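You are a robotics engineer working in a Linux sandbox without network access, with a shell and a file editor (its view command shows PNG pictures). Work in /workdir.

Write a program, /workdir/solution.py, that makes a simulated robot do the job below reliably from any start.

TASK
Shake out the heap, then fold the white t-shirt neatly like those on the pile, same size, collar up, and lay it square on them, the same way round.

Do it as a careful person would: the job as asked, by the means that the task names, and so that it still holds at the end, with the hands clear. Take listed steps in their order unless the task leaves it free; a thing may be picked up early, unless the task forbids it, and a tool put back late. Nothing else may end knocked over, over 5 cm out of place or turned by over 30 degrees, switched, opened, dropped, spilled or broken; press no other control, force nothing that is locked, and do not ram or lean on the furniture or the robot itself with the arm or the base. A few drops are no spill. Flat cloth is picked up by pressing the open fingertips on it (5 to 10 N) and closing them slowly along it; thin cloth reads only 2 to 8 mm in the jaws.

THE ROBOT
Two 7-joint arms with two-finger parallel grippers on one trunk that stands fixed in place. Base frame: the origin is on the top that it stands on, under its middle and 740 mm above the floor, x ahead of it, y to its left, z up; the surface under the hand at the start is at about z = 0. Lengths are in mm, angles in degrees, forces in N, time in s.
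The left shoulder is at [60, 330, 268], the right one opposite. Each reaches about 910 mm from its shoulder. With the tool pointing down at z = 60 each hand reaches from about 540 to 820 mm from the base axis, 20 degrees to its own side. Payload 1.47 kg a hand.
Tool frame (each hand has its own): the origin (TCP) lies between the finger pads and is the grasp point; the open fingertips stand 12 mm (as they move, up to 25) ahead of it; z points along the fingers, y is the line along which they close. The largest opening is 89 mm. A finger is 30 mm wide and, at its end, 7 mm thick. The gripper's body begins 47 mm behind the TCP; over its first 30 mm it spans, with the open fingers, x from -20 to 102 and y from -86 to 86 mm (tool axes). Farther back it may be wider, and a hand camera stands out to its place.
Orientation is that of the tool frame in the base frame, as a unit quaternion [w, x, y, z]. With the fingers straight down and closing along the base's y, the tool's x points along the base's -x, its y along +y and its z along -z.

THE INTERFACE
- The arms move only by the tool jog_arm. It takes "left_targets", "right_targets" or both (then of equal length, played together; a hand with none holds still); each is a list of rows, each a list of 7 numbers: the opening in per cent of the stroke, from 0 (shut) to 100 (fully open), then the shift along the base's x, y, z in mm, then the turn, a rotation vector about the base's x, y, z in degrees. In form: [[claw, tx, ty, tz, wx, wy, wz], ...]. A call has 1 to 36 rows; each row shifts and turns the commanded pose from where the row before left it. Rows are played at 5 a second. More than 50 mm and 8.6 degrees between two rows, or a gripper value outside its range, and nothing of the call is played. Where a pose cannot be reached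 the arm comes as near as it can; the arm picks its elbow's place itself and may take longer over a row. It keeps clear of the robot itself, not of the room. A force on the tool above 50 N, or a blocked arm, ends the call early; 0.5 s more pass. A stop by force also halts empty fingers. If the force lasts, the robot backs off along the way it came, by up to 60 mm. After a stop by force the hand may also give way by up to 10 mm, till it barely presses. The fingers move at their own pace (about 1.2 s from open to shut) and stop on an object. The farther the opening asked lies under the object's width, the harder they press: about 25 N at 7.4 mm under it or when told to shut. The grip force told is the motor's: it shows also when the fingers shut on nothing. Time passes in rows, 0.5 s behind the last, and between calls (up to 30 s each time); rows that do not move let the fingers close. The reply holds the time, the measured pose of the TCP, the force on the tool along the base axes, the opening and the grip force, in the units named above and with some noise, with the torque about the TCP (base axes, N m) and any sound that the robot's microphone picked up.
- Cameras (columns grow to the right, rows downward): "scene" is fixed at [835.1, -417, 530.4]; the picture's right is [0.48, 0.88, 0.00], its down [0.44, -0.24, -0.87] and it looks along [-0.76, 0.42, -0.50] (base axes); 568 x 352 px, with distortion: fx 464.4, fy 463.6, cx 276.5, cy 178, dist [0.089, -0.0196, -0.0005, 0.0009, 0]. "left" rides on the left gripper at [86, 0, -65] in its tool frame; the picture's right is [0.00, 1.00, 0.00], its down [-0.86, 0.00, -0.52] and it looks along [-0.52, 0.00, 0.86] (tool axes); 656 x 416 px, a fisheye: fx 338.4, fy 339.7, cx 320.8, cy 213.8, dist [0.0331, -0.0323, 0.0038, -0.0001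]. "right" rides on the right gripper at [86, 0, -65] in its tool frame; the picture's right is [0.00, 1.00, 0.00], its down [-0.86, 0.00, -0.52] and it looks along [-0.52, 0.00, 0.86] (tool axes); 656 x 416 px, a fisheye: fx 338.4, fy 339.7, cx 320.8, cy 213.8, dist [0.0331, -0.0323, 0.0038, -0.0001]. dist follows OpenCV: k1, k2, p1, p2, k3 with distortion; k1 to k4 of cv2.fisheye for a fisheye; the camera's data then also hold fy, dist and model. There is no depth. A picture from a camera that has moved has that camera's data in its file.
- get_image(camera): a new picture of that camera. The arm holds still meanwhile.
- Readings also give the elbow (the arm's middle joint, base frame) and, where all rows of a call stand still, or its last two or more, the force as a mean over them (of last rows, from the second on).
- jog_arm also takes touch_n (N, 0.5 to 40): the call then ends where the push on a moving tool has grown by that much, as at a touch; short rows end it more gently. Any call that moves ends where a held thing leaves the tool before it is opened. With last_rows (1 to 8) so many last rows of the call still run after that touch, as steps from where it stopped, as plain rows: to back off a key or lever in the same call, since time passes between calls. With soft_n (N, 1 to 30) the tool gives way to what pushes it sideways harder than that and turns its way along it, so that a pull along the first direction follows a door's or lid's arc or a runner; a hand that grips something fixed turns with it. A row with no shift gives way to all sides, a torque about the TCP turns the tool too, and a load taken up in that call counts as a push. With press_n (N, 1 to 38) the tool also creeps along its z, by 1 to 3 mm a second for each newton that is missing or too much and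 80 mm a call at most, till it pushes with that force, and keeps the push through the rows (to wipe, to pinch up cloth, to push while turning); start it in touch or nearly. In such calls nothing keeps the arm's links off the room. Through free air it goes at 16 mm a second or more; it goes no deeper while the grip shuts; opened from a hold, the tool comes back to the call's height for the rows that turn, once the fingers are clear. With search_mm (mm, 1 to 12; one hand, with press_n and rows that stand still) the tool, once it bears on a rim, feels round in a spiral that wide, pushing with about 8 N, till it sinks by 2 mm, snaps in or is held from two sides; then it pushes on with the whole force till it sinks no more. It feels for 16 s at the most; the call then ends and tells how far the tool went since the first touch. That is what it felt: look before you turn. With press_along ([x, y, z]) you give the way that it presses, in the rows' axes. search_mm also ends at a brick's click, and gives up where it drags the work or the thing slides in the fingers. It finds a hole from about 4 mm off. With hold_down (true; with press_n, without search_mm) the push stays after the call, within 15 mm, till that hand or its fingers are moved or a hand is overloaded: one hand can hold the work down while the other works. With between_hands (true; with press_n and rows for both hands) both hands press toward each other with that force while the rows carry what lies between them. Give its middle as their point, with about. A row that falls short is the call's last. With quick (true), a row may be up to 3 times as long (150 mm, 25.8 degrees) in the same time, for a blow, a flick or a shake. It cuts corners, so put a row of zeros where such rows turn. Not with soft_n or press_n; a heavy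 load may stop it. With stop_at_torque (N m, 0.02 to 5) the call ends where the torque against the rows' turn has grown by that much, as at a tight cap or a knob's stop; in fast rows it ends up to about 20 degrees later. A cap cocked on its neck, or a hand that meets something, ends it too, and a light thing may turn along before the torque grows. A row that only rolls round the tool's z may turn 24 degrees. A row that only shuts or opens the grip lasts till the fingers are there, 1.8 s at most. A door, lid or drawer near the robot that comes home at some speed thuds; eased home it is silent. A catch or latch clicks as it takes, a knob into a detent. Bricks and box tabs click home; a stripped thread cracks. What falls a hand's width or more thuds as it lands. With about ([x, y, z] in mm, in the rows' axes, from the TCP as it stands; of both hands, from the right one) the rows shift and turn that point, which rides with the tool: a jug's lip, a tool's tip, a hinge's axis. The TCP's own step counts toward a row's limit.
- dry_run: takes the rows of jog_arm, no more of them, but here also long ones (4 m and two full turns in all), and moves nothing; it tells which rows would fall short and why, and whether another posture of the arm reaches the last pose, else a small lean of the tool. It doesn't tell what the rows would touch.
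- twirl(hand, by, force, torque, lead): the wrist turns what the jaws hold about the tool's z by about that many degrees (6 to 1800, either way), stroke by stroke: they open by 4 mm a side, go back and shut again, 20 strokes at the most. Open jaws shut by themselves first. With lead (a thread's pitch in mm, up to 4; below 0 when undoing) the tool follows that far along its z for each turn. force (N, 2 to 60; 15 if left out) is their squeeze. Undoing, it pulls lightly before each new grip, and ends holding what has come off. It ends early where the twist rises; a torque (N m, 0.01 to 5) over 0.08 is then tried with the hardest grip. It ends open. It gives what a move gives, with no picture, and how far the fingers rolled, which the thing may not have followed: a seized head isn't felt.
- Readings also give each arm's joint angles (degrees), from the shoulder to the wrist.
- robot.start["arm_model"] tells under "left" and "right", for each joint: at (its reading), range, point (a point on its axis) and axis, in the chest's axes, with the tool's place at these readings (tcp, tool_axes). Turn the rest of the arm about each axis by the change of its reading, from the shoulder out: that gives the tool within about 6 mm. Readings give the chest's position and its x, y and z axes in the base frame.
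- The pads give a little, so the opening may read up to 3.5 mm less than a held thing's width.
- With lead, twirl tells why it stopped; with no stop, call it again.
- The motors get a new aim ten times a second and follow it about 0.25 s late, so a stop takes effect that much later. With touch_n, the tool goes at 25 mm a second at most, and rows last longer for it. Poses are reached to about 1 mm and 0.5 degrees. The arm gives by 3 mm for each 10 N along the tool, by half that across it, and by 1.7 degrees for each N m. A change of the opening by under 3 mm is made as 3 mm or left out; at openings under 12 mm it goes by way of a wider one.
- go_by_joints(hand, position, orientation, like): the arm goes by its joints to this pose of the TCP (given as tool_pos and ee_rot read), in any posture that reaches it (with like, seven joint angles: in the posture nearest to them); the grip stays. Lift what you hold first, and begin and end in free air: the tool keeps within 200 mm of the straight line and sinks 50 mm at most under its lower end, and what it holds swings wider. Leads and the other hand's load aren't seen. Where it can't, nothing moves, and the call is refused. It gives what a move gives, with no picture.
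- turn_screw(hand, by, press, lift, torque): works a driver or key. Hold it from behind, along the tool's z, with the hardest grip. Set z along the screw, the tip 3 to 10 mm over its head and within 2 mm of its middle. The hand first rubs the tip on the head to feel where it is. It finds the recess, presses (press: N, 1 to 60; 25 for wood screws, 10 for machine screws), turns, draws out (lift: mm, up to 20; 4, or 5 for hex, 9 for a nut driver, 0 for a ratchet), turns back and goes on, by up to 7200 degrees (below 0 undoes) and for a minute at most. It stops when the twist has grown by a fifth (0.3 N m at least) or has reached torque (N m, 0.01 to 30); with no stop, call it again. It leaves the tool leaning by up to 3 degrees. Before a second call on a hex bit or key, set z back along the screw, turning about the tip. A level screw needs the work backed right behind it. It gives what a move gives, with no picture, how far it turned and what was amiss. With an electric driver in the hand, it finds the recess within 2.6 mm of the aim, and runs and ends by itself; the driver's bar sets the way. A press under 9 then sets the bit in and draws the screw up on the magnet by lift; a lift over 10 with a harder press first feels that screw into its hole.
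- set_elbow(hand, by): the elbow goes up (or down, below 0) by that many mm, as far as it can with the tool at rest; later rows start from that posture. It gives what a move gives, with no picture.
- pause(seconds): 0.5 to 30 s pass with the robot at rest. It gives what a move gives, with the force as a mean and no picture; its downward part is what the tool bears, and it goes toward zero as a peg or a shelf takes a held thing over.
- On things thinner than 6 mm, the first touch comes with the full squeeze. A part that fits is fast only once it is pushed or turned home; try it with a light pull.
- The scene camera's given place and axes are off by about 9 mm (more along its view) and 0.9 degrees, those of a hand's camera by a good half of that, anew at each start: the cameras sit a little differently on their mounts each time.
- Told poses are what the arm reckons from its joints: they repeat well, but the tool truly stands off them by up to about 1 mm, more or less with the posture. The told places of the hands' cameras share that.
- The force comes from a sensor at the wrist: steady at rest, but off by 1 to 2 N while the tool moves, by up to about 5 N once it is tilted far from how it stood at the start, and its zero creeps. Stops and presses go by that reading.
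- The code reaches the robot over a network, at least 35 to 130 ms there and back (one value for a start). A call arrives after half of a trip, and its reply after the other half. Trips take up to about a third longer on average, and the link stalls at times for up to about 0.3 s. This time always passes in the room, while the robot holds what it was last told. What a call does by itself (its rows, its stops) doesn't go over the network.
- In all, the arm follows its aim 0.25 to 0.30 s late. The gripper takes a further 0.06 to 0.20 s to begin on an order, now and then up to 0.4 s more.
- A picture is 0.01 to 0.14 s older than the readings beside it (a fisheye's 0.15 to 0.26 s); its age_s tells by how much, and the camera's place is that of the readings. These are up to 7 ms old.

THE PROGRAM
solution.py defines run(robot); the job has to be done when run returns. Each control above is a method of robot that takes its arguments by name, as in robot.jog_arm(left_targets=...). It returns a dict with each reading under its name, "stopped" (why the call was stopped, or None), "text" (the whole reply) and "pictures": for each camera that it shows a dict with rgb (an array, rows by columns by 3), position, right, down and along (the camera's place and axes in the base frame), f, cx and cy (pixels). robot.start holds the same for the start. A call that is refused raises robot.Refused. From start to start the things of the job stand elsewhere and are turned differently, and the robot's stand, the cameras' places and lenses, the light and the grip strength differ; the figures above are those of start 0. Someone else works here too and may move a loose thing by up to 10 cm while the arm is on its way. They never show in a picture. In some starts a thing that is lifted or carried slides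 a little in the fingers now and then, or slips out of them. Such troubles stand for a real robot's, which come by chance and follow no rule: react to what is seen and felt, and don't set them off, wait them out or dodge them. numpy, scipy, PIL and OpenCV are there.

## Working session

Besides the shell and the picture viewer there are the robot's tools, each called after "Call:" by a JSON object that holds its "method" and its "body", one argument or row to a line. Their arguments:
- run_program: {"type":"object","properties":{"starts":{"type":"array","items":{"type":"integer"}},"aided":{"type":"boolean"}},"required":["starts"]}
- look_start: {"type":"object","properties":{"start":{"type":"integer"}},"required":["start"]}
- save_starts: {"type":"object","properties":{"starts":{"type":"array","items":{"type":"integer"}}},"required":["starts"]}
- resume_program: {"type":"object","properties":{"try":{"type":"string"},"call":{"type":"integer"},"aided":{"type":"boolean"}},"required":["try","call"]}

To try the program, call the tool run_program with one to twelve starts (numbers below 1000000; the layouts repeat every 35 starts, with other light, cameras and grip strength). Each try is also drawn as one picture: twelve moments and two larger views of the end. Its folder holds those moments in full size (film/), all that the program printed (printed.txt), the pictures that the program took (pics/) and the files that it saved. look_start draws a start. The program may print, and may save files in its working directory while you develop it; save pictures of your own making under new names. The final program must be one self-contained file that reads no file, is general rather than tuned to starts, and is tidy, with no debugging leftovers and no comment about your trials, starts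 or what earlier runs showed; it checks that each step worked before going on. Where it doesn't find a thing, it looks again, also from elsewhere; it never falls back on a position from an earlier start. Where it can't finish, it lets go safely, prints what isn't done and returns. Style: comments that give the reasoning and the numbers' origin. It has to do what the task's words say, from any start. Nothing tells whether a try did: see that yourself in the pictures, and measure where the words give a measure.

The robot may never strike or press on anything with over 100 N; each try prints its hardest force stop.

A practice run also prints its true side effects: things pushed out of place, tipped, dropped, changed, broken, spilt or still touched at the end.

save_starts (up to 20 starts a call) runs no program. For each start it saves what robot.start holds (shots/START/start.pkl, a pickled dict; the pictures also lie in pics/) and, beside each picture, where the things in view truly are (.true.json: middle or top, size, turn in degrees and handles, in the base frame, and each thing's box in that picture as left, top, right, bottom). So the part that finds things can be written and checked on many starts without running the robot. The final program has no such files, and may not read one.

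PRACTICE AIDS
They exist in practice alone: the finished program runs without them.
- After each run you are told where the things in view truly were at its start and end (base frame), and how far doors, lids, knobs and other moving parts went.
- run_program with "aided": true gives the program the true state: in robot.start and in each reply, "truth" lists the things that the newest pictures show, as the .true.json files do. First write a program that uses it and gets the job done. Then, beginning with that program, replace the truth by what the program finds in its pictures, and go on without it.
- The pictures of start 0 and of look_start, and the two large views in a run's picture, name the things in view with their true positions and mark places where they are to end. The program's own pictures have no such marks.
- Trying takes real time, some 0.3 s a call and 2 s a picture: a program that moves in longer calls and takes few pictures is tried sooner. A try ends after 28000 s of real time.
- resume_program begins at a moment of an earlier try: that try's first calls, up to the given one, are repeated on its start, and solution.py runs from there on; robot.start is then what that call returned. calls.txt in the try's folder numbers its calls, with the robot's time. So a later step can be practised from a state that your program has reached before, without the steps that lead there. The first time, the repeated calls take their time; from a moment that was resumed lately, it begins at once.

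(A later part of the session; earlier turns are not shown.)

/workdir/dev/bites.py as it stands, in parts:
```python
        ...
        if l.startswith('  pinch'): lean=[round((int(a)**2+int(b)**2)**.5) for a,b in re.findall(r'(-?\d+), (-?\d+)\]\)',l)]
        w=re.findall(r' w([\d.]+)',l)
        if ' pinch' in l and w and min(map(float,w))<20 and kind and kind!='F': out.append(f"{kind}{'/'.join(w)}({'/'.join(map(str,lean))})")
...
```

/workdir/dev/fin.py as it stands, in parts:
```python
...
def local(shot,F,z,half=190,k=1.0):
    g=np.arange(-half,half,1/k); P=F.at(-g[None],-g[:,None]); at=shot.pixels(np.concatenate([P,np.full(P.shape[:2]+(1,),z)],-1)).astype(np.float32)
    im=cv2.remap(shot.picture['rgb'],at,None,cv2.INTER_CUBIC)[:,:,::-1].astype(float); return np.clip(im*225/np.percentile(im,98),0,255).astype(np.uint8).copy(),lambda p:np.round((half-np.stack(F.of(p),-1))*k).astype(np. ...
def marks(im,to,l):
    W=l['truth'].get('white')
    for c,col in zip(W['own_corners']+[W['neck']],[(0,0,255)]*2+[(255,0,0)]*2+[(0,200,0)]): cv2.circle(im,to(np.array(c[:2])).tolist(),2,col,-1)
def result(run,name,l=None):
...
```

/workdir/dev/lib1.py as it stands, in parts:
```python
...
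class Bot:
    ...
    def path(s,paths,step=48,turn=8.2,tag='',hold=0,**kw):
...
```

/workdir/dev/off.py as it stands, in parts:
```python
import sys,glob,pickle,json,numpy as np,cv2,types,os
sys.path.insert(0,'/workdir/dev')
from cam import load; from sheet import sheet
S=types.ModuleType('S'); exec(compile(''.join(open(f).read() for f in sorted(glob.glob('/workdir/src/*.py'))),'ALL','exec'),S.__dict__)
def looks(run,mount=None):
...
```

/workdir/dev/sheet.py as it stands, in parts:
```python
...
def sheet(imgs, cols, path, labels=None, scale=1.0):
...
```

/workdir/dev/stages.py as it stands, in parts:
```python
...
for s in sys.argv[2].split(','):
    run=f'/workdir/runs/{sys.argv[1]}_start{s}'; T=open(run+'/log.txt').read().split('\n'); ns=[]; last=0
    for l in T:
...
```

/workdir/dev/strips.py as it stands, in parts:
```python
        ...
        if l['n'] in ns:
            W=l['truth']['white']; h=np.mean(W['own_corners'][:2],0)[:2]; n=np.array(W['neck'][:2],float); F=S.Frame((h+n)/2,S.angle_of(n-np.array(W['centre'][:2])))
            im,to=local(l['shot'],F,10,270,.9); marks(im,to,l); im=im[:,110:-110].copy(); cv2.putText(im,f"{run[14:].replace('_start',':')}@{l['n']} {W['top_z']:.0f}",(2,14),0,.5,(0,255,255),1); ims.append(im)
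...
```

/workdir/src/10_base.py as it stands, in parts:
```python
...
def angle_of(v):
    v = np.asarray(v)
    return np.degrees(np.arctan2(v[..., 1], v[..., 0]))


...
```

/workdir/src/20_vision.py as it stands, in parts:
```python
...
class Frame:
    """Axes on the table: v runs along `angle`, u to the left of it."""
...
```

View /workdir/out/a.png

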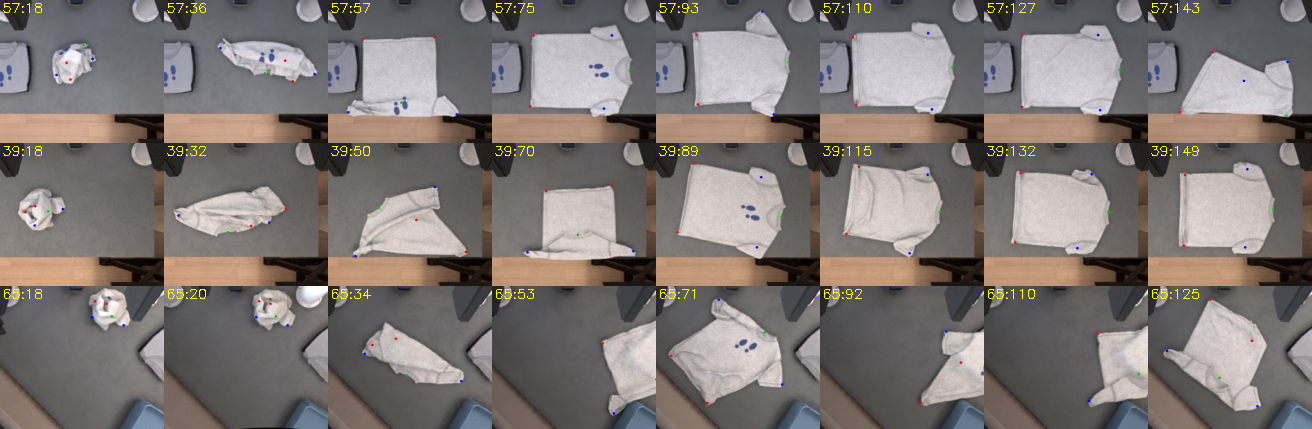

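```bash
cd /workdir; export OMP_NUM_THREADS=1; cat > dev/big.py <<'E'
# large top views: big.py 064 57:93,110 39:115
import sys; sys.path.insert(0,'/workdir/dev')
from off import *; from fin import local,marks
ims=[]
for a in sys.argv[2:]:
    s,ns=a.split(':'); L={l['n']:l for l in looks(f'/workdir/runs/{sys.argv[1]}_start{s}')}
    for n in ns.split(','):
        l=L[int(n)]; W=l['truth']['white']; h=np.mean(W['own_corners'][:2],0)[:2]; nk=np.array(W['neck'][:2],float); F=S.Frame((h+nk)/2,S.angle_of(nk-h))
        im,to=local(l['shot'],F,6,290,.85); marks(im,to,l); cv2.putText(im,f"{s}@{n} {W['top_z']:.0f}",(2,14),0,.5,(0,255,255),1); ims.append(im)
sheet(ims,min(len(ims),3 if len(ims)<7 else 4),'/workdir/out/a.png')
E
python3 dev/big.py 064 57:93,110 39:89,115,132,149
```

```text
(no output)
```

View /workdir/out/a.png

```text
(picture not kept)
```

```bash
cd /workdir; sed -n 95,120p runs/064_start57/log.txt | cut -c1-200; sed -n 149,173p runs/064_start39/log.txt | cut -c1-200
```

```text
hem [354,-173] 89.1 face_up True ink 394 direct True 6
  turns True
lay to [352,-164] 270.0
  pinch -43.92 ('l', [511, -175, 42, 24, -13, -6]) ('r', [198, -167, 42, 154, -13, 6])
76 [986] t=180 go_by_joints<travel L[380,330,520,180,5,0] w31.2 F[0,0,0] e0 R[198,-166,129,154,-13,6] w88.8 F[0,0,0] e4 
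77 [989] t=183 go_by_joints<travel L[511,-175,130,24,-9,-10] w31.2 F[0,0,0] e5 R[198,-166,130,154,-13,6] w88.8 F[0,0,0] e3 
78 [991] t=184 pinch<lay L[511,-175,130,24,-9,-10] w44.4 F[0,0,0] e6 R[198,-167,130,154,-13,6] w44.4 F[0,0,0] e4 
79 [993] t=185 pinch<lay L[511,-174,42,24,-13,-6] w44.4 F[0,1,0] e6 R[198,-166,43,154,-13,6] w44.4 F[0,0,0] e4 
80 [1003] t=188 pinch<lay L[512,-175,29,24,-13,-6] w44.9 F[0,1,7] e6 R[199,-165,28,154,-12,7] w45.1 F[-1,1,8] e3 
81 [1018] t=189 pinch<lay L[513,-174,30,24,-13,-6] w3.6 F[0,0,6] e7 R[201,-164,30,154,-12,6] w2.4 F[1,2,7] e3 
82 [1092] t=196 carry<lay L[194,365,534,205,-5,-2] w3.6 F[1,0,0] e7 R[505,363,536,335,36,56] w2.4 F[0,0,0] e4 
83 [1101] t=197 carry<stretch L[190,365,533,206,-11,-3] w3.6 F[2,0,0] e6 R[509,363,537,335,36,56] w2.4 F[-1,0,0] e4 
  span 320.0
84 [1127] t=200 shake<lay L[190,365,533,205,-12,-3] w3.6 F[1,0,0] e8 R[510,363,536,335,36,56] w2.4 F[-1,0,1] e4 
85 [1155] t=202 carry<lay L[191,196,399,206,-4,2] w3.6 F[1,0,0] e243 R[512,195,398,335,16,20] w2.4 F[-1,0,0] e5 
86 [1180] t=204 go_by_joints<reset_elbows L[192,196,399,206,-4,2] w3.6 F[1,0,0] e11 R[512,195,398,335,16,20] w2.4 F[-1,0,0] e5 
87 [1220] t=208 carry<lay L[192,-164,32,205,1,-6] w3.6 F[1,1,2] e53 R[512,-164,31,335,0,0] w2.4 F[-1,1,2] e6 
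88 [1235] t=209 let_go<lay L[191,-164,31,205,1,-6] w31.7 F[0,0,1] e53 R[512,-164,31,335,0,0] w31.7 F[0,0,0] e6 
89 [1247] t=210 let_go<lay L[192,-176,127,206,2,-6] w31.7 F[0,0,1] e36 R[512,-176,125,335,0,0] w31.7 F[0,0,0] e3 
90 [1258] t=213 go_by_joints<travel L[380,330,521,180,5,0] w31.7 F[0,0,0] e1 R[512,-176,125,335,0,0] w31.7 F[0,0,0] e2 
91 [1264] t=218 go_by_joints<travel L[380,330,520,180,5,0] w31.7 F[0,0,1] e1 R[300,0,630,180,28,5] w31.7 F[0,0,0] e1 
92 [1266] t=220 hold_eye<view L[380,330,520,180,5,0] w31.7 F[-1,0,1] e1 R[300,0,630,180,28,5] w88.3 F[0,0,1] e1 
93 t=220 pic right own [516,-162,22] [186,-168,24] [74,146,8] [564,200,6] neck [314,270,2] top 27.0
state 0.99 ['draw', 'spread', 'hem', 'hem']
   flat? 27.72 30.81 459.26
hem [346,-178] 92.92 face_up False ink 0 direct True 6
hem [287,-227] 81.81 face_up False ink 0 direct True 23
  turns False
lay to [336,-196] 270.0
  pinch -14.48 ('l', [143, -203, 42, 172, -14, 2]) ('r', [437, -242, 42, 172, 0, 0])
116 [1733] t=273 go_by_joints<travel L[142,-203,130,172,-10,-22] w31.1 F[0,0,0] e5 R[300,0,630,180,29,5] w88.7 F[2,-1,1] e1 
117 [1737] t=276 go_by_joints<travel L[142,-203,130,172,-10,-22] w31.1 F[0,0,0] e5 R[437,-242,130,172,0,0] w88.7 F[0,0,0] e3 
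118 [1739] t=277 pinch<lay L[143,-203,130,172,-10,-22] w44.5 F[0,0,0] e5 R[437,-242,130,172,0,0] w43.6 F[1,0,0] e3 
119 [1747] t=279 pinch<lay L[143,-203,42,172,-14,2] w44.5 F[0,0,0] e4 R[437,-241,42,172,0,0] w43.6 F[0,0,0] e2 
120 [1768] t=281 pinch<lay L[143,-205,30,172,-14,2] w44.8 F[0,2,8] e4 R[438,-240,26,172,0,0] w43.9 F[-1,0,6] e3 
121 [1794] t=282 pinch<lay L[144,-206,32,172,-14,2] w3.2 F[1,-1,5] e4 R[439,-241,27,172,0,0] w3.6 F[1,-1,7] e3 
122 [1857] t=288 carry<lay L[185,334,533,179,-12,0] w2.9 F[0,0,-1] e180 R[482,331,535,179,32,50] w3.6 F[3,-3,3] e21 
123 [1865] t=289 carry<stretch L[175,335,533,179,-12,0] w2.9 F[3,0,-1] e182 R[492,331,535,179,32,51] w3.6 F[0,-2,3] e21 
  span 320.0
124 [1892] t=291 shake<lay L[175,334,533,180,-12,0] w2.9 F[3,0,-1] e183 R[492,333,533,179,32,50] w3.6 F[0,-2,3] e24 
125 [1950] t=296 carry<lay L[178,-196,33,179,0,0] w3.2 F[3,0,1] e21 R[497,-198,33,179,0,0] w3.6 F[-2,0,2] e10 
126 [1968] t=298 let_go<lay L[176,-196,31,179,0,0] w31.1 F[0,0,0] e22 R[497,-199,33,179,0,0] w31.7 F[0,-1,0] e9 
127 [1980] t=299 let_go<lay L[175,-215,126,179,5,-23] w31.1 F[0,0,0] e13 R[497,-218,128,179,1,0] w31.7 F[1,0,0] e2 
128 [1985] t=301 go_by_joints<travel L[244,-34,258,179,5,-16] w31.1 F[0,0,0] e5 R[497,-218,128,179,0,0] w31.7 F[1,0,0] e2 
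129 [1988] t=303 go_by_joints<travel L[380,331,520,180,5,0] w31.1 F[0,0,0] e1 R[497,-218,128,179,0,0] w31.7 F[1,0,0] e2 
130 [1992] t=305 go_by_joints<travel L[380,330,520,180,5,0] w31.1 F[0,0,0] e0 R[300,0,631,180,29,5] w31.7 F[2,-1,1] e1 
131 [1996] t=308 hold_eye<view L[380,330,520,180,5,0] w31.1 F[0,0,0] e0 R[300,0,630,180,29,5] w88.7 F[2,-1,1] e1 
132 t=308 pic right own [493,-212,30] [162,-186,20] [169,152,19] [519,84,1] neck [350,232,3] top 35.0
state 0.98 ['draw', 'spread', 'spread', 'hem', 'hem', 'hem']
   flat? 26.4 28.27 456.0
hem [326,-218] 86.3 face_up False ink 0 direct True 23
```

```bash
cd /workdir; cat > dev/hems.py <<'E'
# every laying by the hem: pinch, lean, result.  hems.py 056 064
import sys,re,glob,numpy as np
for k in sys.argv[1:]:
  for f in sorted(glob.glob(f'/workdir/runs/{k}_*/log.txt')):
    T=open(f).read().split('\n')
    for i,l in enumerate(T):
        if l.startswith('hem '):
            j=next((j for j in range(i+1,len(T)) if T[j].startswith('state')),None)
            if not j: continue
            B=T[i:j+2]; p=[b for b in B if b.startswith('  pinch')]; 
            if not p: continue
            w=[b for b in B if ' pinch<lay' in b]; 
            if not w: continue
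            w=re.findall(r' w([\d.]+)',w[-1]); end=[b for b in B if 'carry<lay' in b]; e=re.findall(r'[LR]\[([^\]]+)\]',end[-1]) if end else ''
            to=[b for b in B if b.startswith('lay to')][0][7:]; own=[b for b in B if ' own ' in b]
            print(f.split('/')[3].replace('_start',':'),l.split('face_up')[0][4:],'->',to,[b.strip() for b in B if 'turns' in b][0][6],'lean',re.findall(r'(-?\d+, -?\d+)\]\)',p[0]),'w','/'.join(w),'end',[x.split(',',4)[4] for x in e],'|',T[j][6:10],T[j+1][9:] if 'flat' in T[j+1] else '')
E
python3 dev/hems.py 056 064 | sed "s/'//g"
```

```text
056:0 [530,-92] 191.34  -> [320,-212] 250.0 T lean [0, 0, 0, 0] w 3.0/2.2 end [0,0, 0,0] | 0.98 10.26 12.37 474.11
056:0 [324,-229] 71.82  -> [464,-228] 290.0 T lean [13, -4, 0, 0] w 2.2/1.5 end [9,-8, 0,0] | 0.99 4.92 8.09 481.65
056:13 [538,69] 167.78  -> [288,-212] 250.0 T lean [0, 0, 0, 0] w 3.1/2.5 end [0,0, 0,0] | 0.93 9.3 19.08 486.89
056:13 [280,-242] 69.64  -> [144,-4] 180.0 T lean [0, 0, -14, -1] w 2.5/4.3 end [-5,10, -5,-11] | 0.92 8.71 19.11 485.14
056:13 [110,-10] -0.84  -> [288,-212] 250.0 F lean [-6, 13, 0, -14] w 3.1/2.5 end [0,0, 0,0] | 0.97 17.81 18.92 481.87
056:13 [283,-228] 72.68  -> [288,-212] 250.0 F lean [-13, 4, 0, 0] w 2.5/2.8 end [0,0, 0,0] | 0.97 6.45 15.79 489.82
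056:17 [552,-83] 189.88  -> [320,-244] 250.0 T lean [0, 0, 0, 0] w 3.7/2.2 end [0,0, 0,0] | 0.98 5.97 8.04 478.97
056:17 [310,-259] 71.15  -> [448,-196] 290.0 T lean [0, 0, 0, 0] w 3.7/2.2 end [4,-4, 0,0] | 0.99 4.34 7.37 487.38
056:17 [525,-32] 162.18  -> [320,-244] 250.0 T lean [0, 0, 0, 0] w 3.0/2.2 end [0,0, 0,0] | 0.99 10.13 12.17 495.21
056:2 [475,143] 169.12  -> [320,-212] 260.0 T lean [0, 0, 0, 0] w 2.3/2.1 end [0,0, 0,0] | 0.94 7.53 18.17 477.92
056:2 [333,-230] 82.95  -> [320,204] 100.0 T lean [0, 0, -14, 2] w 2.9/3.9 end [0,0, 0,0] | 0.99 5.53 11.01 482.37
056:22 [201,20] 0.23  -> [352,-164] 270.0 F lean [0, 14, 0, 0] w 2.3/2.3 end [2,-6, 0,0] | 0.99 5.49 9.51 490.36
056:22 [353,-176] 89.54  -> [352,-164] 270.0 T lean [-13, -6, -14, 0] w 2.9/3.2 end [1,-6, 0,0] | 0.98 17.45 18.78 471.22
056:22 [335,-190] 89.3  -> [352,-164] 270.0 F lean [0, 0, 0, 0] w 3.2/3.2 end [1,-6, 0,0] | 0.97 11.11 13.23 472.84
056:22 [350,-173] 89.9  -> [352,-164] 270.0 F lean [0, 0, 0, 0] w 3.2/3.2 end [2,-5, 0,0] | 0.99 10.49 12.38 492.37
056:22 [192,-1] 3.28  -> [352,-164] 270.0 F lean [-1, 14, 0, 0] w 3.2/2.3 end [1,-6, 0,0] | 0.97 4.51 10.61 486.56
056:22 [348,-174] 90.14  -> [352,-164] 270.0 F lean [0, 0, 0, 0] w 2.9/2.9 end [0,0, 0,0] | 0.99 4.01 5.98 485.07
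056:22 [359,-184] 89.32  -> [352,-164] 270.0 F lean [0, 0, 0, 0] w 3.2/2.9 end [0,0, 0,0] | 0.99 2.76 3.93 483.84
056:23 [501,17] 206.87  -> [288,-212] 250.0 T lean [0, 0, 0, 0] w 2.3/3.2 end [0,0, 0,0] | 0.86 18.54 23.16 486.72
056:23 [273,-240] 68.55  -> [288,-212] 250.0 F lean [0, 0, 0, 0] w 4.4/2.0 end [0,0, 0,0] | 0.93 13.85 20.52 484.51
056:23 [269,-219] 69.18  -> [256,-212] 240.0 F lean [0, 0, 0, 0] w 4.0/2.3 end [0,0, 0,0] | 0.96 11.56 16.89 470.12
056:23 [244,-225] 62.34  -> [256,220] 120.0 T lean [0, 0, 8, -11] w 2.3/4.4 end [0,0, 0,0] | 0.97 20.34 23.74 465.92
056:23 [537,-149] 190.56  -> [288,-212] 250.0 T lean [0, 0, 0, 0] w 2.9/2.3 end [0,0, 0,0] | 0.91 10.45 29.09 493.87
056:27 [140,54] 340.8  -> [272,-148] 240.0 F lean [5, 13, 0, 0] w 2.9/3.6 end [0,0, 0,0] | 0.99 2.08 4.02 483.42
056:33 [532,-228] 177.09  -> [368,-244] 260.0 T lean [0, 0, 0, 0] w 2.9/1.9 end [0,0, 0,0] | 0.99 10.14 10.7 493.75
056:33 [366,-271] 82.08  -> [256,-244] 240.0 T lean [12, -8, -24, 15] w 2.4/1.9 end [1,-6, 0,0] | 1.0  9.13 12.2 494.87
056:33 [489,-6] 202.66  -> [304,-228] 250.0 T lean [0, 0, 0, 0] w 2.9/2.4 end [0,0, 0,0] | 0.98 5.5 11.35 482.16
056:33 [296,-251] 70.81  -> [464,-228] 290.0 T lean [0, 0, 0, 0] w 1.9/2.9 end [9,-8, 0,0] | 0.98 2.31 5.04 484.19
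056:34 [503,126] 169.86  -> [144,-4] 180.0 T lean [0, 0, 0, 0] w 3.6/3.2 end [-5,11, -5,-11] | 0.98 7.65 9.51 488.19
056:34 [102,-12] 2.96  -> [416,284] 90.0 T lean [-7, 12, -5, -13] w 2.4/2.4 end [-11,3, 16,18] | 0.97 8.76 14.78 493.16
056:34 [526,96] 166.73  -> [144,-4] 180.0 T lean [0, 0, 0, 0] w 2.4/3.2 end [-5,11, -5,-10] | 0.96 11.45 14.25 494.66
056:34 [112,-9] 1.85  -> [144,-4] 180.0 F lean [0, 14, -6, -13] w 2.0/2.8 end [-5,11, -5,-11] | 0.99 9.05 10.37 488.89
056:6 [536,39] 135.93  -> [240,-196] 240.0 T lean [0, 0, 0, 0] w 3.6/2.8 end [-1,6, 6,1] | 0.99 6.23 8.14 485.65
056:6 [229,-224] 60.74  -> [160,28] 200.0 T lean [12, -7, 12, -7] w 2.8/2.8 end [-5,17, 0,0] | 0.98 5.7 7.01 486.65
056:6 [152,23] 20.82  -> [160,28] 200.0 F lean [-5, 13, 0, 0] w 3.6/3.6 end [-5,17, 0,0] | 0.98 4.28 9.72 481.82
056:9 [508,37] 161.66  -> [256,220] 120.0 T lean [0, 0, 0, 0] w 3.1/2.3 end [0,0, 0,0] | 0.99 4.05 6.82 491.31
064:39 [237,48] 2.59  -> [288,-212] 260.0 F lean [-1, 14, 0, 0] w 3.6/2.9 end [1,-12, 0,0] | 0.99 4.5 5.47 481.43
064:39 [286,-225] 79.63  -> [288,-212] 260.0 T lean [0, 0, 23, -16] w 3.6/2.9 end [2,-11, 1,0] | 0.99 33.02 34.04 448.74
064:39 [287,-227] 81.81  -> [336,-196] 270.0 F lean [-14, 2, 0, 0] w 3.2/3.6 end [0,0, 0,0] | 0.98 26.4 28.27 456.0
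064:39 [326,-218] 86.3  -> [336,-196] 270.0 F lean [0, 0, 0, 0] w 3.6/3.6 end [0,0, 1,0] | 0.99 27.35 30.02 453.6
064:41 [509,81] 143.58  -> [592,156] 20.0 F lean [0, 0, 0, 0] w 2.6/3.3 end [12,-1, 16,9] | 0.98 3.86 6.37 484.09
064:42 [536,73] 170.12  -> [384,-228] 270.0 T lean [0, 0, 0, 0] w 2.7/3.3 end [0,0, 0,0] | 0.97 9.84 14.01 493.24
064:49 [509,138] 166.41  -> [416,268] 80.0 T lean [0, 0, 0, 0] w 3.2/2.5 end [0,0, 0,0] | 0.97 10.51 14.35 470.56
064:49 [411,288] 264.35  -> [320,-212] 260.0 T lean [-14, 1, 13, 5] w 4.0/4.0 end [0,0, 0,0] | 0.95 15.52 19.63 469.29
064:49 [315,-251] 76.87  -> [320,-212] 260.0 F lean [-14, 3, 11, -9] w 3.2/3.6 end [0,0, 0,0] | 0.96 10.68 11.73 471.05
064:51 [469,7] 160.95  -> [320,-212] 260.0 T lean [0, 0, 0, 0] w 2.7/2.7 end [0,0, 0,0] | 0.98 5.83 15.01 486.35
064:54 [554,67] 160.13  -> [256,220] 120.0 T lean [0, 0, 0, 0] w 2.8/2.0 end [0,0, 0,0] | 0.98 9.55 13.29 485.12
064:54 [226,245] 301.74  -> [304,-196] 250.0 T lean [8, 12, 0, 0] w 2.4/2.0 end [0,0, 0,0] | 1.0  10.27 11.63 494.2
064:57 [201,-24] 1.82  -> [352,-164] 270.0 F lean [0, 0, 0, -14] w 2.4/2.4 end [0,0, 0,0] | 0.99 2.6 3.19 481.97
064:57 [354,-173] 89.1  -> [352,-164] 270.0 T lean [-13, -6, -13, 6] w 3.6/2.4 end [1,-6, 0,0] | 0.99 27.72 30.81 459.26
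064:57 [346,-178] 92.92  -> [352,-164] 270.0 F lean [0, 0, 0, 0] w 3.6/3.1 end [0,0, 0,0] | 0.98 3.9 9.34 487.58
064:57 [351,-205] 90.93  -> [352,-164] 270.0 F lean [13, -6, 0, 0] w 2.4/3.6 end [0,0, 0,0] | 0.99 8.25 11.65 479.43
064:57 [212,1] 7.18  -> [352,-164] 270.0 F lean [-2, 14, 0, 0] w 2.9/2.9 end [0,0, 0,0] | 0.98 3.02 9.62 484.98
064:58 [494,-103] 193.44  -> [256,-228] 240.0 T lean [0, 0, 0, 0] w 2.4/2.4 end [0,0, 0,0] | 0.98 3.03 8.97 487.53
064:63 [145,106] 339.77  -> [224,-164] 230.0 F lean [-20, -20, -10, -10] w 2.3/2.3 end [-2,18, 0,0] | 0.99 3.7 5.88 486.12
064:63 [315,68] 55.84  -> [592,156] 20.0 T lean [0, 0, 0, 0] w 3.1/2.9 end [12,-1, 31,18] | 0.88 65.52 68.81 450.73
064:63 [538,-83] 120.58  -> [144,-20] 200.0 T lean [28, 3, 0, 0] w 3.9/2.3 end [0,5, -4,-4] | 0.97 19.82 22.63 472.84
064:63 [113,-35] 24.04  -> [592,156] 20.0 T lean [0, 0, 6, -13] w 2.9/2.9 end [12,-1, 10,6] | 0.98 9.07 11.31 487.68
064:65 [434,207] 109.45  -> [224,-164] 230.0 T lean [13, 5, 0, 0] w 3.1/3.1 end [-2,18, 0,0] | 0.83 
064:65 [411,197] 96.47  -> [224,-164] 230.0 F lean [0, 0, 0, 0] w 3.1/2.7 end [-2,18, 0,0] | 0.84 
064:65 [205,333] 11.15  -> [224,-164] 230.0 F lean [8, -11, 0, 0] w 1.7/2.3 end [-2,18, 0,0] | 0.98 4.36 7.88 486.77
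064:65 [233,-179] 46.7  -> [576,156] 20.0 T lean [-13, 4, 0, 0] w 3.6/2.7 end [12,0, 0,0] | 0.97 5.8 16.1 489.51
064:66 [479,-3] 158.17  -> [288,-212] 250.0 T lean [0, 0, 0, 0] w 3.1/2.7 end [0,0, 0,0] | 0.98 5.89 11.66 478.6
064:66 [277,-225] 68.74  -> [256,-212] 240.0 T lean [0, 0, 10, -10] w 2.7/2.7 end [0,0, 0,0] | 0.99 2.63 5.63 487.53
064:66 [515,50] 167.3  -> [288,-212] 250.0 T lean [0, 0, 0, 0] w 2.0/2.4 end [0,0, 0,0] | 0.99 4.63 7.26 482.8
064:66 [282,-233] 69.35  -> [256,-212] 240.0 T lean [0, 0, 20, -20] w 2.7/2.0 end [0,0, 0,0] | 0.99 1.93 4.52 483.53
064:71 [464,35] 160.75  -> [416,-164] 280.0 T lean [0, 0, 0, 0] w 2.4/2.4 end [0,1, 0,0] | 0.97 10.14 11.43 488.97
064:71 [398,-191] 97.33  -> [416,284] 80.0 T lean [0, 0, -14, -2] w 2.8/2.8 end [0,0, 0,0] | 0.99 13.09 13.53 495.56
064:71 [414,302] 260.95  -> [416,284] 80.0 F lean [-14, 2, -12, 8] w 3.2/3.6 end [0,0, 0,0] | 0.99 6.08 9.4 489.01
```

```bash
cd /workdir; cat src/50_arms.py; grep -n -B14 -A12 "TROUBLE" runs/064_start41/log.txt | cut -c1-210 | head -50;
```

```text
# ---------------------------------------------------------------- moving
VIEW = {"left": np.array([340.0, 190, 630, 180, 28, 0]), "right": np.array([340.0, -190, 630, 180, 28, 0])}
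STILL = [0.0] * 6
STROKE = 89.0       # mm between the open fingers
FREE_AIR = 55.0     # a TCP this high has its fingertips over spread cloth


class Arms:
    """Plays planned poses as rows and keeps the newest readings."""

    def __init__(self, robot):
        self.robot, self.reading, self.room = robot, dict(robot.start), None
        self.claw = {hand: 100.0 for hand in HANDS}
        self.chains = {hand: Chain(hand, robot.start["arm_model"][hand]) for hand in HANDS}

    def call(self, control, **arguments):
        reply = getattr(self.robot, control)(**arguments)
        self.reading.update(reply)
        return reply

    def pose(self, hand):
        return pose_of(hand, np.array(self.reading[hand + "_tool_pos"], float),
                       Rotation.from_quat(np.roll(self.reading[hand + "_ee_rot"], -1)))

    def poses(self):
        return {hand: self.pose(hand) for hand in HANDS}

    def angles(self, hand):
        return np.array(self.reading[hand + "_joint angles"], float)

    def force(self, hand):
        return np.array(self.reading[hand + "_contact_force"], float)

    def holds(self, hand, least=1.0):
        """Pinched cloth reads 2 to 8 mm, a bunch of it a little more."""
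        return self.claw[hand] == 0 and least < self.reading[hand + "_width"] < 20

    def picture(self, hand):
        return self.call("get_image", camera=hand)["pictures"][hand]

    def jog(self, steps, **options):
        """Plays {hand: rows without the claw}."""
        for first in range(0, len(next(iter(steps.values()))), 36):
            targets = {hand + "_targets": [[float(k) for k in (self.claw[hand], *row)]
                                           for row in rows[first:first + 36]]
                       for hand, rows in steps.items()}
            reply = self.call("jog_arm", **targets, **options)
            if "left the tool" in (reply["stopped"] or ""):
                raise Slipped("the shirt slipped out of a hand")
            if reply["stopped"] or "out of reach" in reply["text"]:
                raise Trouble(f"a move ended early ({reply['stopped'] or 'out of reach'})")

    def set_claws(self, hands, claw, **options):
        self.claw.update({hand: claw for hand in hands})
        self.jog({hand: [STILL] for hand in hands}, **options)

    def move(self, stops, step=46.0):
        """Goes through the stops by rows, halting to reset the elbows before they stray into anything.

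        That takes free air, so the way back up from a low end is looked at as well."""
        moving, start, least, quick = list(stops[-1]), self.poses(), 0, step > 50
        rows = len(tracks_through(start, stops, step)[moving[0]]) - 1
        back_up = {hand: eased(hand, [*pose[:2], max(pose[2], HOVER), *pose[3:]], self.room) for hand, pose in stops[-1].items()}
        tracks = tracks_through(start, [*stops, back_up], step)
        while rows:
            wanted = np.minimum(clearance(tracks, self.room), 15) - 10
            if least:
                self.reset_elbows(tracks, wanted)
            gaps = clearance(tracks, self.room, self.postures(tracks))
            tight = np.flatnonzero(gaps < wanted)
            halts = [k for k in range(least, 1 if quick else rows) if all(tracks[hand][k, 2] > FREE_AIR for hand in moving)]
            count = max((k for k in halts if k < tight[0]), default=halts[0]) if halts and len(tight) else rows
            rows, least = rows - count, 2
            if gaps[:count + 1].min() < min(gaps[0], 0) - 20:
                raise Trouble("an arm would touch something")
            steps = {}
            for hand in moving:
                track, tracks[hand] = tracks[hand][:count + 1], tracks[hand][count:]
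                steps[hand] = [[*(tcp_at(b) - tcp_at(a)), *(rotation(b) * rotation(a).inv()).as_rotvec(degrees=True)]
                               for a, b in zip(track, track[1:])]
            self.jog(steps, quick=quick)

    def postures(self, tracks):
        return {hand: self.chains[hand].follow(self.angles(hand), tracks[hand]) for hand in HANDS}

    def reset_elbows(self, tracks, wanted):
        """Swings the elbows to where the coming rows, most of all the next ones, get the wanted gaps."""
        def lack(postures):
            return np.maximum(wanted - clearance(tracks, self.room, postures), 0) @ 0.85 ** np.arange(len(wanted))

        for hand in HANDS:
            chain, pose, postures = self.chains[hand], self.pose(hand), self.postures(tracks)
            lacks = {}
            for third in (0, -12, 12, -24, 24):
                angles = chain.angles_for(pose, third)
                swing, posture = chain.sweep(self.angles(hand), angles)
                lacks[third] = (lack({**postures, hand: chain.follow(angles, tracks[hand])})
                                - 2 * min(room_for(hand, swing, self.room, posture)[0].min(), 0))
            if pose[2] > FREE_AIR and min(lacks.values()) < 0.7 * lack(postures):
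                with suppress(self.robot.Refused):
                    self.go_by_joints(hand, pose, min(lacks, key=lacks.get))

    def go_by_joints(self, hand, pose, third=0.0):
        reply = self.call("go_by_joints", hand=hand, position=tcp_at(pose).tolist(),
                          orientation=np.roll(rotation(pose).as_quat(), 1).tolist(),
                          like=self.chains[hand].angles_for(pose, third).tolist())
        if reply["stopped"]:
            raise Trouble(f"a move ended early ({reply['stopped']})")

    def travel(self, goal):
        """Takes the hands through free air to {hand: pose}, where their elbows are on top."""
        refused = []
        for attempt in range(6):
            moves = route(self.chains, {hand: self.angles(hand) for hand in HANDS}, self.poses(), goal,
                          self.room, refused)
            try:
                for hand, pose in moves or []:
                    self.go_by_joints(hand, pose)
                if moves is not None:
                    return
            except self.robot.Refused:
                refused.append(np.append(self.pose(hand), pose))
            if moves is None or attempt % 2:
                self.back_off()
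        raise Trouble("no clear way for the arms")

    def back_off(self):
        """Shifts each hand a little, level or upward, to where its arm has the most room."""
        shifts = np.array([[*(80 * way(a)), rise, 0, 0, 0] for a in range(0, 360, 30) for rise in (0, 60)])
        for hand in HANDS:
            poses = self.poses()
            ends = poses[hand] + shifts
            gaps = [clearance({**{other: pose[None] for other, pose in poses.items()},
                               hand: np.linspace(poses[hand], end, 4)}, self.room) for end in ends]
            best = np.argmax([gap[1:].min() + gap[-1] for gap in gaps])
            if gaps[best][0] < min(gaps[best][-1], 60):
                with suppress(Trouble):
                    self.move([{hand: ends[best]}])

    def rise(self, hands):
        """Takes those of the hands that are low straight up, clear of the cloth."""
        low = {hand: pose for hand, pose in self.poses().items() if hand in hands and pose[2] < HOVER + 20}
        if low:
            self.move([{hand: eased(hand, [*pose[:2], max(pose[2] + 60, HOVER), *pose[3:]], self.room)
                        for hand, pose in low.items()}])

    def take_view_posture(self):
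        """The arms start with the last joint at its end; this puts it in mid range."""
        for order in (HANDS, HANDS[::-1]):
            with suppress(self.robot.Refused):
                for hand in order:
                    self.go_by_joints(hand, VIEW[hand])
                return
        raise GiveUp("the arms cannot be raised for a look at the table")
104-  pinch -15.66 ('l', [537, 183, 42, 310, 0, 0]) ('r', [227, -37, 42, 250, 0, 0])
105-83 [1305] t=227 go_by_joints<travel L[379,61,463,223,19,-3] w88.8 F[0,0,1] e5 R[323,-146,520,215,4,3] w31.4 F[0,0,0] e1 
106-84 [1308] t=228 go_by_joints<travel L[537,183,130,311,0,0] w88.8 F[0,0,0] e1 R[323,-146,520,215,4,3] w31.4 F[0,0,0] e1 
107-85 [1310] t=231 go_by_joints<travel L[537,182,130,310,0,0] w88.8 F[0,0,0] e1 R[227,-36,130,251,0,0] w31.4 F[0,0,0] e2 
108-86 [1312] t=232 pinch<lay L[537,182,130,310,0,0] w44.6 F[0,0,0] e1 R[228,-36,130,251,0,0] w43.9 F[0,0,0] e2 
109-87 [1317] t=233 pinch<lay L[539,183,43,310,0,0] w44.6 F[0,0,0] e3 R[227,-37,42,251,0,0] w43.9 F[-1,0,0] e1 
110-88 [1337] t=235 pinch<lay L[538,183,28,310,0,0] w44.9 F[-1,1,6] e3 R[228,-36,25,250,0,0] w44.9 F[0,-2,8] e0 
111-89 [1369] t=238 pinch<lay L[539,183,30,310,0,0] w3.3 F[-1,-1,7] e3 R[229,-35,27,250,0,0] w3.3 F[2,1,6] e1 
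112-90 [1415] t=242 carry<lay L[714,160,426,325,23,-6] w3.3 F[0,0,1] e6 R[469,-134,426,265,0,0] w3.3 F[0,0,0] e3 
113-91 [1432] t=244 carry<stretch L[724,173,427,325,23,-6] w3.3 F[-1,-1,1] e6 R[458,-147,426,265,0,0] w3.3 F[0,1,0] e8 
114-92 [1441] t=244 carry<stretch L[729,180,427,325,23,-6] w3.3 F[-1,-1,0] e6 R[453,-152,425,265,0,0] w3.3 F[1,1,0] e11 
115-93 [1449] t=245 carry<stretch L[734,184,427,325,23,-6] w3.3 F[-2,-2,0] e6 R[449,-158,425,265,0,0] w3.3 F[1,2,0] e13 
116-  span 441.02
117-94 [1485] t=248 shake<lay L[735,185,425,325,23,-6] w3.3 F[-2,-2,0] e6 R[448,-158,426,265,0,0] w3.3 F[2,2,0] e12 
118:TROUBLE ", line 1790, in unfold
119-    frame = self.spread(cloth, [tips[0], other])
120-  File "solution.py", line 1728, in spread
121-    return self.lay(*found)
122-           ~~~~~~~~^^^^^^^^
123-  File "solution.py", line 1676, in lay
124-    self.carry(down)
125-    ~~~~~~~~~~^^^^^^
126-  File "solution.py", line 1602, in carry
127-    self.arms.move(stops, step)
128-    ~~~~~~~~~~~~~~^^^^^^^^^^^^^
129-  File "solution.py", line 1368, in move
130-    raise Trouble("an arm would touch something")
```

```bash
cd /workdir; cat src/40_model.py; grep -n -B14 -A8 "TROUBLE" runs/064_start63/log.txt | cut -c1-210 | sed -n 22,60p
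```

```text
# ---------------------------------------------------------------- the arms, as a model
# A pose is [x, y, z, yaw, lean_x, lean_y]. At yaw 0 the jaws close along y and the camera
# sits on the -x side; the lean tips the fingers toward +x and +y by so many degrees.
# The hand leans about its fingertips, so x, y, z is the TCP's place only while it is upright.

SHOULDER = {"left": np.array([60.0, 330.0, 268.0]), "right": np.array([60.0, -330.0, 268.0])}
# Link lengths from robot.start["arm_model"]: shoulder to elbow, elbow to wrist, and from
# the wrist along and across the tool to the TCP. The wrist's roll axis stands 12.7 degrees
# off the line from the elbow.
UPPER_ARM, FOREARM, TOOL_ALONG, TOOL_ACROSS, FOREARM_KINK = 297.7, 351.2, 247.0, 76.0, 12.7
TIPS = 22.0                     # from the TCP to where the fingertips hold cloth
WRIST_RANGE = (148.0, 636.0)    # from the shoulder; the joints end at about 130 and 649
ROLL_RANGE = 160.0              # the last joint ends at 175
MAST_RADIUS = 40.0              # the post between the arms
# Balls that cover an arm. Those of the two long links are given along the link and toward
# the outside of the elbow's bend, those of the hand in the tool's axes; the last is the radius.
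UPPER_BALLS = np.array([[100, 18, 62], [205, 37, 52], [UPPER_ARM, 0, 62]])
FOREARM_BALLS = np.array([[70, 55, 50], [165, 42, 48], [260, 20, 48], [FOREARM, 0, 54]])
HAND_BALLS = np.array([[0, 0, -247, 50], [0, 0, -190, 46], [0, 0, -140, 46],    # flange, force sensor
                       [0, 36, -85, 42], [0, -36, -85, 42], [90, 0, -78, 36],   # body, camera
                       [0, 18, -5, 24], [0, -18, -5, 24]], float)               # half-open fingers
BALL_RADII = np.concatenate([balls[:, -1] for balls in (UPPER_BALLS, FOREARM_BALLS, HAND_BALLS)])
ARM_BALLS = len(UPPER_BALLS) + len(FOREARM_BALLS)
# How far apart the balls of the two arms must stay; the robot keeps wider of an upper arm.
BALLS_APART = np.add.outer(*[BALL_RADII + 30 * (np.arange(len(BALL_RADII)) < 2)] * 2)


def rotation(pose):
    pose = np.asarray(pose, float)
    zero = np.zeros_like(pose[..., 0])
    lean = Rotation.from_rotvec(np.stack([pose[..., 5], -pose[..., 4], zero], -1), degrees=True)
    yaw = Rotation.from_rotvec(np.stack([zero, zero, pose[..., 3]], -1), degrees=True)
    return lean * yaw * Rotation.from_quat([0, 1, 0, 0])


def tcp_at(poses):
    return poses[..., :3] - TIPS * (rotation(poses).apply([0, 0, 1]) + [0, 0, 1])


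def heading(hand, point):
    return angle_of(np.asarray(point)[..., :2] - SHOULDER[hand][:2])


def pose_of(hand, place, turned):
    """The inverse of `rotation`, for a TCP at this place."""
    tool = turned.apply([0, 0, 1])
    lean = unit(tool[:2]) * np.degrees(np.arccos(np.clip(-tool[2], -1, 1)))
    yaw = -angle_of((rotation([0, 0, 0, 0, *lean]).inv() * turned).apply([1, 0, 0]))
    middle = heading(hand, place - TOOL_ALONG * tool) + 180
    return np.array([*(place + TIPS * (tool + [0, 0, 1])), middle + wrap(yaw - middle), *lean])


def turn_between(first, second, axis):
    return np.degrees(np.arctan2(np.sum(np.cross(first, second) * axis, 1), np.sum(first * second, 1)))


def elbow_up(hand, poses):
    """Elbow and wrist for each pose when the elbow is at its highest, and the reach to spare."""
    camera_side, _, tool = rotation(poses).as_matrix().transpose(2, 0, 1)
    flange = tcp_at(poses) - TOOL_ALONG * tool - SHOULDER[hand]
    out = unit(flange * [1, 1, 0])
    side = np.cross(out, [0, 0, 1])
    across = unit(np.cross(side, tool))
    for _ in range(2):          # the wrist's offset turns with the forearm, so go round twice
        wrist = flange - TOOL_ACROSS * across
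        span, along = norm(wrist), unit(wrist)
        foot = np.clip((span ** 2 + UPPER_ARM ** 2 - FOREARM ** 2) / (2 * span), -UPPER_ARM, UPPER_ARM)
        rise = np.sqrt(UPPER_ARM ** 2 - foot ** 2)
        elbow = foot[:, None] * along + rise[:, None] * unit(np.cross(side, along))
        forearm = unit(wrist - elbow)
        roll_axis = forearm - np.tan(np.radians(FOREARM_KINK)) * np.cross(side, forearm)
        across = unit(unit(roll_axis - np.sum(roll_axis * tool, 1)[:, None] * tool) + 0.5 * across)
    roll = poses[:, 3] - 180 - angle_of(out)
    roll += wrap(turn_between(camera_side, across, tool) - roll)
    # The joints spin where the wrist is straight, or right over the shoulder.
    spare = np.minimum.reduce([span - WRIST_RANGE[0], WRIST_RANGE[1] - span, 3 * (ROLL_RANGE - np.abs(roll)),
                               3 * (turn_between(tool, roll_axis, side) - 12), np.sum(wrist * out, 1) - 80])
    return elbow + SHOULDER[hand], wrist + SHOULDER[hand], spare


def arm_balls(hand, poses, elbow, wrist):
    upper, fore = unit(elbow - SHOULDER[hand]), unit(wrist - elbow)
    hinge = unit(np.cross(upper, fore))
    return np.concatenate([
        SHOULDER[hand] + UPPER_BALLS[:, :2] @ np.stack([upper, np.cross(upper, hinge)], 1),
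        elbow[:, None] + FOREARM_BALLS[:, :2] @ np.stack([fore, np.cross(fore, hinge)], 1),
        tcp_at(poses)[:, None] + HAND_BALLS[:, :3] @ rotation(poses).inv().as_matrix()], 1)


def room_for(hand, poses, room, posture=None):
    """For each pose, the least gap (mm) of one arm to its own limits, the robot's fixed parts
    and the room; and its balls. The posture is (elbows, wrists, reach to spare)."""
    shape, poses = poses.shape[:-1], poses.reshape(-1, 6)
    elbow, wrist, spare = posture or elbow_up(hand, poses)
    balls = arm_balls(hand, poses, elbow, wrist)
    flat, height = balls[..., :2], balls[..., 2]
    gaps = [norm(flat) - MAST_RADIUS, room.gap(flat, height), room.over_pile(flat, height)]
    # The columns that carry the arms, with the margins that the robot itself keeps from them.
    own = np.hypot(norm(flat - SHOULDER[hand][:2]), np.maximum(height - SHOULDER[hand][2], 0)) - 68
    own[:, :ARM_BALLS] = np.inf         # the arm grows out of this one
    other = np.hypot(norm(flat - SHOULDER[OTHER[hand]][:2]), np.maximum(height - 380, 0))
    gaps += [own, other - np.interp(height, [100, 220], [68, 108])]
    gap = (np.minimum.reduce(gaps) - BALL_RADII).min(1)
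    over_table = (height - BALL_RADII)[:, :-2].min(1)
    gap = np.minimum.reduce([gap, spare + 7, over_table])
    return gap.reshape(shape), balls.reshape(*shape, len(BALL_RADII), 3)


def between(left, right):
    """The gap between two arms, given as their balls."""
    squares = ((left ** 2).sum(-1)[..., None] + (right ** 2).sum(-1)[..., None, :]
               - 2 * left @ np.swapaxes(right, -1, -2))
    return (np.sqrt(np.maximum(squares, 0)) - BALLS_APART).min((-2, -1))


def clearance(tracks, room, postures=None):
    """The least gap at each row of the hands' tracks; a track of one pose is a hand at rest."""
    gaps, balls = zip(*(room_for(hand, tracks[hand], room, postures and postures[hand]) for hand in HANDS))
    return np.minimum.reduce([between(*balls)] + [gap for gap in gaps if len(gap) > 1])


def eased(hand, poses, room):
    """The poses, leaning toward or away from the shoulder as little as gives the arm room."""
    eased_poses = np.array(poses, float)
    poses = eased_poses.reshape(-1, 6)
    tight = room_for(hand, poses, room)[0] < 20
    if tight.any():
        extra = np.arange(-54, 85, 6.0)
        tried = np.repeat(poses[tight, None], len(extra), 1)
        tried[..., 4:] += extra[:, None] * way(heading(hand, tried))
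        worth = np.minimum(room_for(hand, tried, room)[0], 20) - 0.3 * np.abs(extra)
        poses[tight] = tried[np.arange(len(tried)), worth.argmax(1)]
    return eased_poses


def yaws_for(hand, point, closing):
    """The hand's yaws that close the jaws along this direction."""
    middle = heading(hand, point) + 180
    off = wrap(closing - 90 - middle, 180)
    return [middle + k for k in (off, off - np.copysign(180, off)) if abs(k) < ROLL_RANGE]


def tracks_through(start, stops, step=46.0):
    """Rows for both hands from their start poses through the stops ({hand: pose} each)."""
    now = {hand: np.array(start[hand], float) for hand in HANDS}
    tracks = {hand: [now[hand]] for hand in HANDS}
    moved = {hand for stop in stops for hand in stop}
    for stop in stops:
        change = {hand: np.asarray(stop.get(hand, now[hand]), float) - now[hand] for hand in moved}
        # a row may shift by 50 mm and turn by 8.6 degrees, a quick one by three times that
        count = max(max(norm(d[:3]) / step, norm(d[3:]) / (7.5 if step < 50 else 24)) for d in change.values())
        count = max(1, int(np.ceil(count)))
        for hand, d in change.items():
            tracks[hand] += [now[hand] + d * k / count for k in range(1, count + 1)]
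            now[hand] = now[hand] + d
    return {hand: np.array(track) for hand, track in tracks.items()}


class Chain:
    """An arm's seven joints. It follows rows with the least motion of the joints, whereby its
    elbow strays from the highest place, which the plans assume."""

    def __init__(self, hand, model):
        self.hand, chest = hand, SHOULDER[hand] * [0, 0, 1]
        self.at, self.limits = np.array(model["at"], float), np.array(model["range"], float)
        self.points, self.axes = model["point"] + chest, unit(np.array(model["axis"], float))
        self.tcp, self.tool = model["tcp"] + chest, np.transpose(model["tool_axes"])

    def placed(self, angles):
        """The joints' points and axes, the TCP and the tool's axes at these joint angles."""
        turn, shift, points, axes = np.eye(3), np.zeros(3), [], []
        for point, axis, angle in zip(self.points, self.axes, np.radians(angles - self.at)):
            points.append(turn @ point + shift)
            axes.append(turn @ axis)
            turn = turn @ cv2.Rodrigues(axis * angle)[0]
            shift = points[-1] - turn @ point
        return np.array(points), np.array(axes), turn @ self.tcp + shift, turn @ self.tool

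    def toward(self, angles, pose, rounds=3, used=np.ones((7, 1))):
        """The nearest joint angles that reach a pose (Gauss-Newton; a radian counts as 200 mm)."""
        place, goal = tcp_at(pose), rotation(pose).as_matrix()
        for _ in range(rounds):
            points, axes, tcp, tool = self.placed(angles)
            error = np.append(place - tcp, 200 * cv2.Rodrigues(goal @ tool.T)[0])
            effect = used * np.hstack([np.cross(axes, tcp - points), 200 * axes])
            change = np.degrees(effect @ np.linalg.solve(effect.T @ effect + 100 * np.eye(6), error))
            angles = angles + change * 20 / max(20, np.abs(change).max())
        return angles

    def posture(self, series):
        """The elbows, wrists and room to the joints' ends for a series of joint angles.

        A third joint at 35 degrees counts as no room left, since from there on it strays fast."""
        points = np.array([self.placed(angles)[0] for angles in series])
        to_end = np.minimum(series - self.limits[:, 0], self.limits[:, 1] - series).min(1)
        return points[:, 3], points[:, 5], np.minimum(3 * (to_end - 4), np.maximum(35 - np.abs(series[:, 2]), -10))

    def follow(self, angles, track):
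        """The postures along a track of rows."""
        return self.posture(np.array(list(accumulate(track, self.toward, initial=angles))[1:]))

    def sweep(self, begin, end):
        """The poses and postures on the way from one set of joint angles to another."""
        series = np.linspace(begin, end, 3 + int(np.abs((end - begin)[:6]).max() / 7 + abs(end[6] - begin[6]) / 30))
        poses = [pose_of(self.hand, tcp, Rotation.from_matrix(tool)) for *_, tcp, tool in map(self.placed, series)]
        return np.array(poses), self.posture(series)

    def angles_for(self, pose, third=0.0):
        """The joint angles for a pose, given the third; with none, the elbow is at its highest."""
        out, mirror = heading(self.hand, pose), np.sign(SHOULDER[self.hand][1])
        guess = np.array([-mirror * out, -20, third, 110, 0, 70, mirror * (pose[3] - 180 - out)])
        return self.toward(guess, pose, 15, 1 - np.eye(7)[:, [2]])
246-<run_path>.Trouble: the fingers get no hold of the shirt
247-
--
314-  tips 380.55
315-lay to [288,284] 140.0
316-  pinch -12.36 ('l', [569, 205, 42, 291, 0, 0]) ('r', [259, 25, 42, 248, 0, 0])
317-251 [3670] t=606 go_by_joints<travel L[390,68,463,217,19,-3] w88.4 F[-1,1,0] e5 R[323,-146,520,215,4,3] w31.7 F[0,0,0] e2 
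318-252 [3674] t=608 go_by_joints<travel L[569,205,130,291,0,0] w88.4 F[-1,0,2] e1 R[323,-146,520,215,4,3] w31.7 F[0,0,0] e2 
319-253 [3677] t=610 go_by_joints<travel L[569,205,130,291,0,0] w88.4 F[-1,0,0] e1 R[259,25,130,248,0,0] w31.7 F[0,0,0] e2 
320-254 [3679] t=611 pinch<lay L[569,205,130,291,0,0] w43.9 F[-1,0,0] e1 R[259,25,130,248,0,0] w43.7 F[0,0,0] e2 
321-255 [3685] t=613 pinch<lay L[570,206,42,291,0,0] w43.9 F[0,0,1] e1 R[258,24,43,248,0,0] w43.7 F[0,0,0] e3 
322-256 [3698] t=615 pinch<lay L[571,206,26,291,0,0] w43.9 F[0,0,6] e1 R[260,25,25,248,0,0] w43.9 F[0,-1,7] e4 
323-257 [3716] t=616 pinch<lay L[571,204,27,291,0,0] w3.9 F[-2,0,7] e1 R[261,26,27,248,0,0] w2.9 F[2,0,7] e5 
324-258 [3759] t=620 carry<lay L[724,152,427,310,23,-6] w3.6 F[-1,0,0] e4 R[492,-125,425,268,0,0] w2.9 F[1,1,0] e3 
325-259 [3767] t=620 carry<stretch L[733,162,426,310,29,-8] w3.6 F[-3,-2,0] e4 R[482,-137,426,268,0,0] w3.1 F[3,3,0] e1 
326-  span 387.26
327-260 [3792] t=623 shake<lay L[733,161,424,310,28,-8] w3.6 F[-3,-2,-1] e5 R[482,-137,426,268,0,0] w3.1 F[3,3,0] e0 
328:TROUBLE ", line 1790, in unfold
329-    frame = self.spread(cloth, [tips[0], other])
330-  File "solution.py", line 1728, in spread
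331-    return self.lay(*found)
332-           ~~~~~~~~^^^^^^^^
333-  File "solution.py", line 1676, in lay
334-    self.carry(down)
335-    ~~~~~~~~~~^^^^^^
336-  File "solution.py", line 1602, in carry
```

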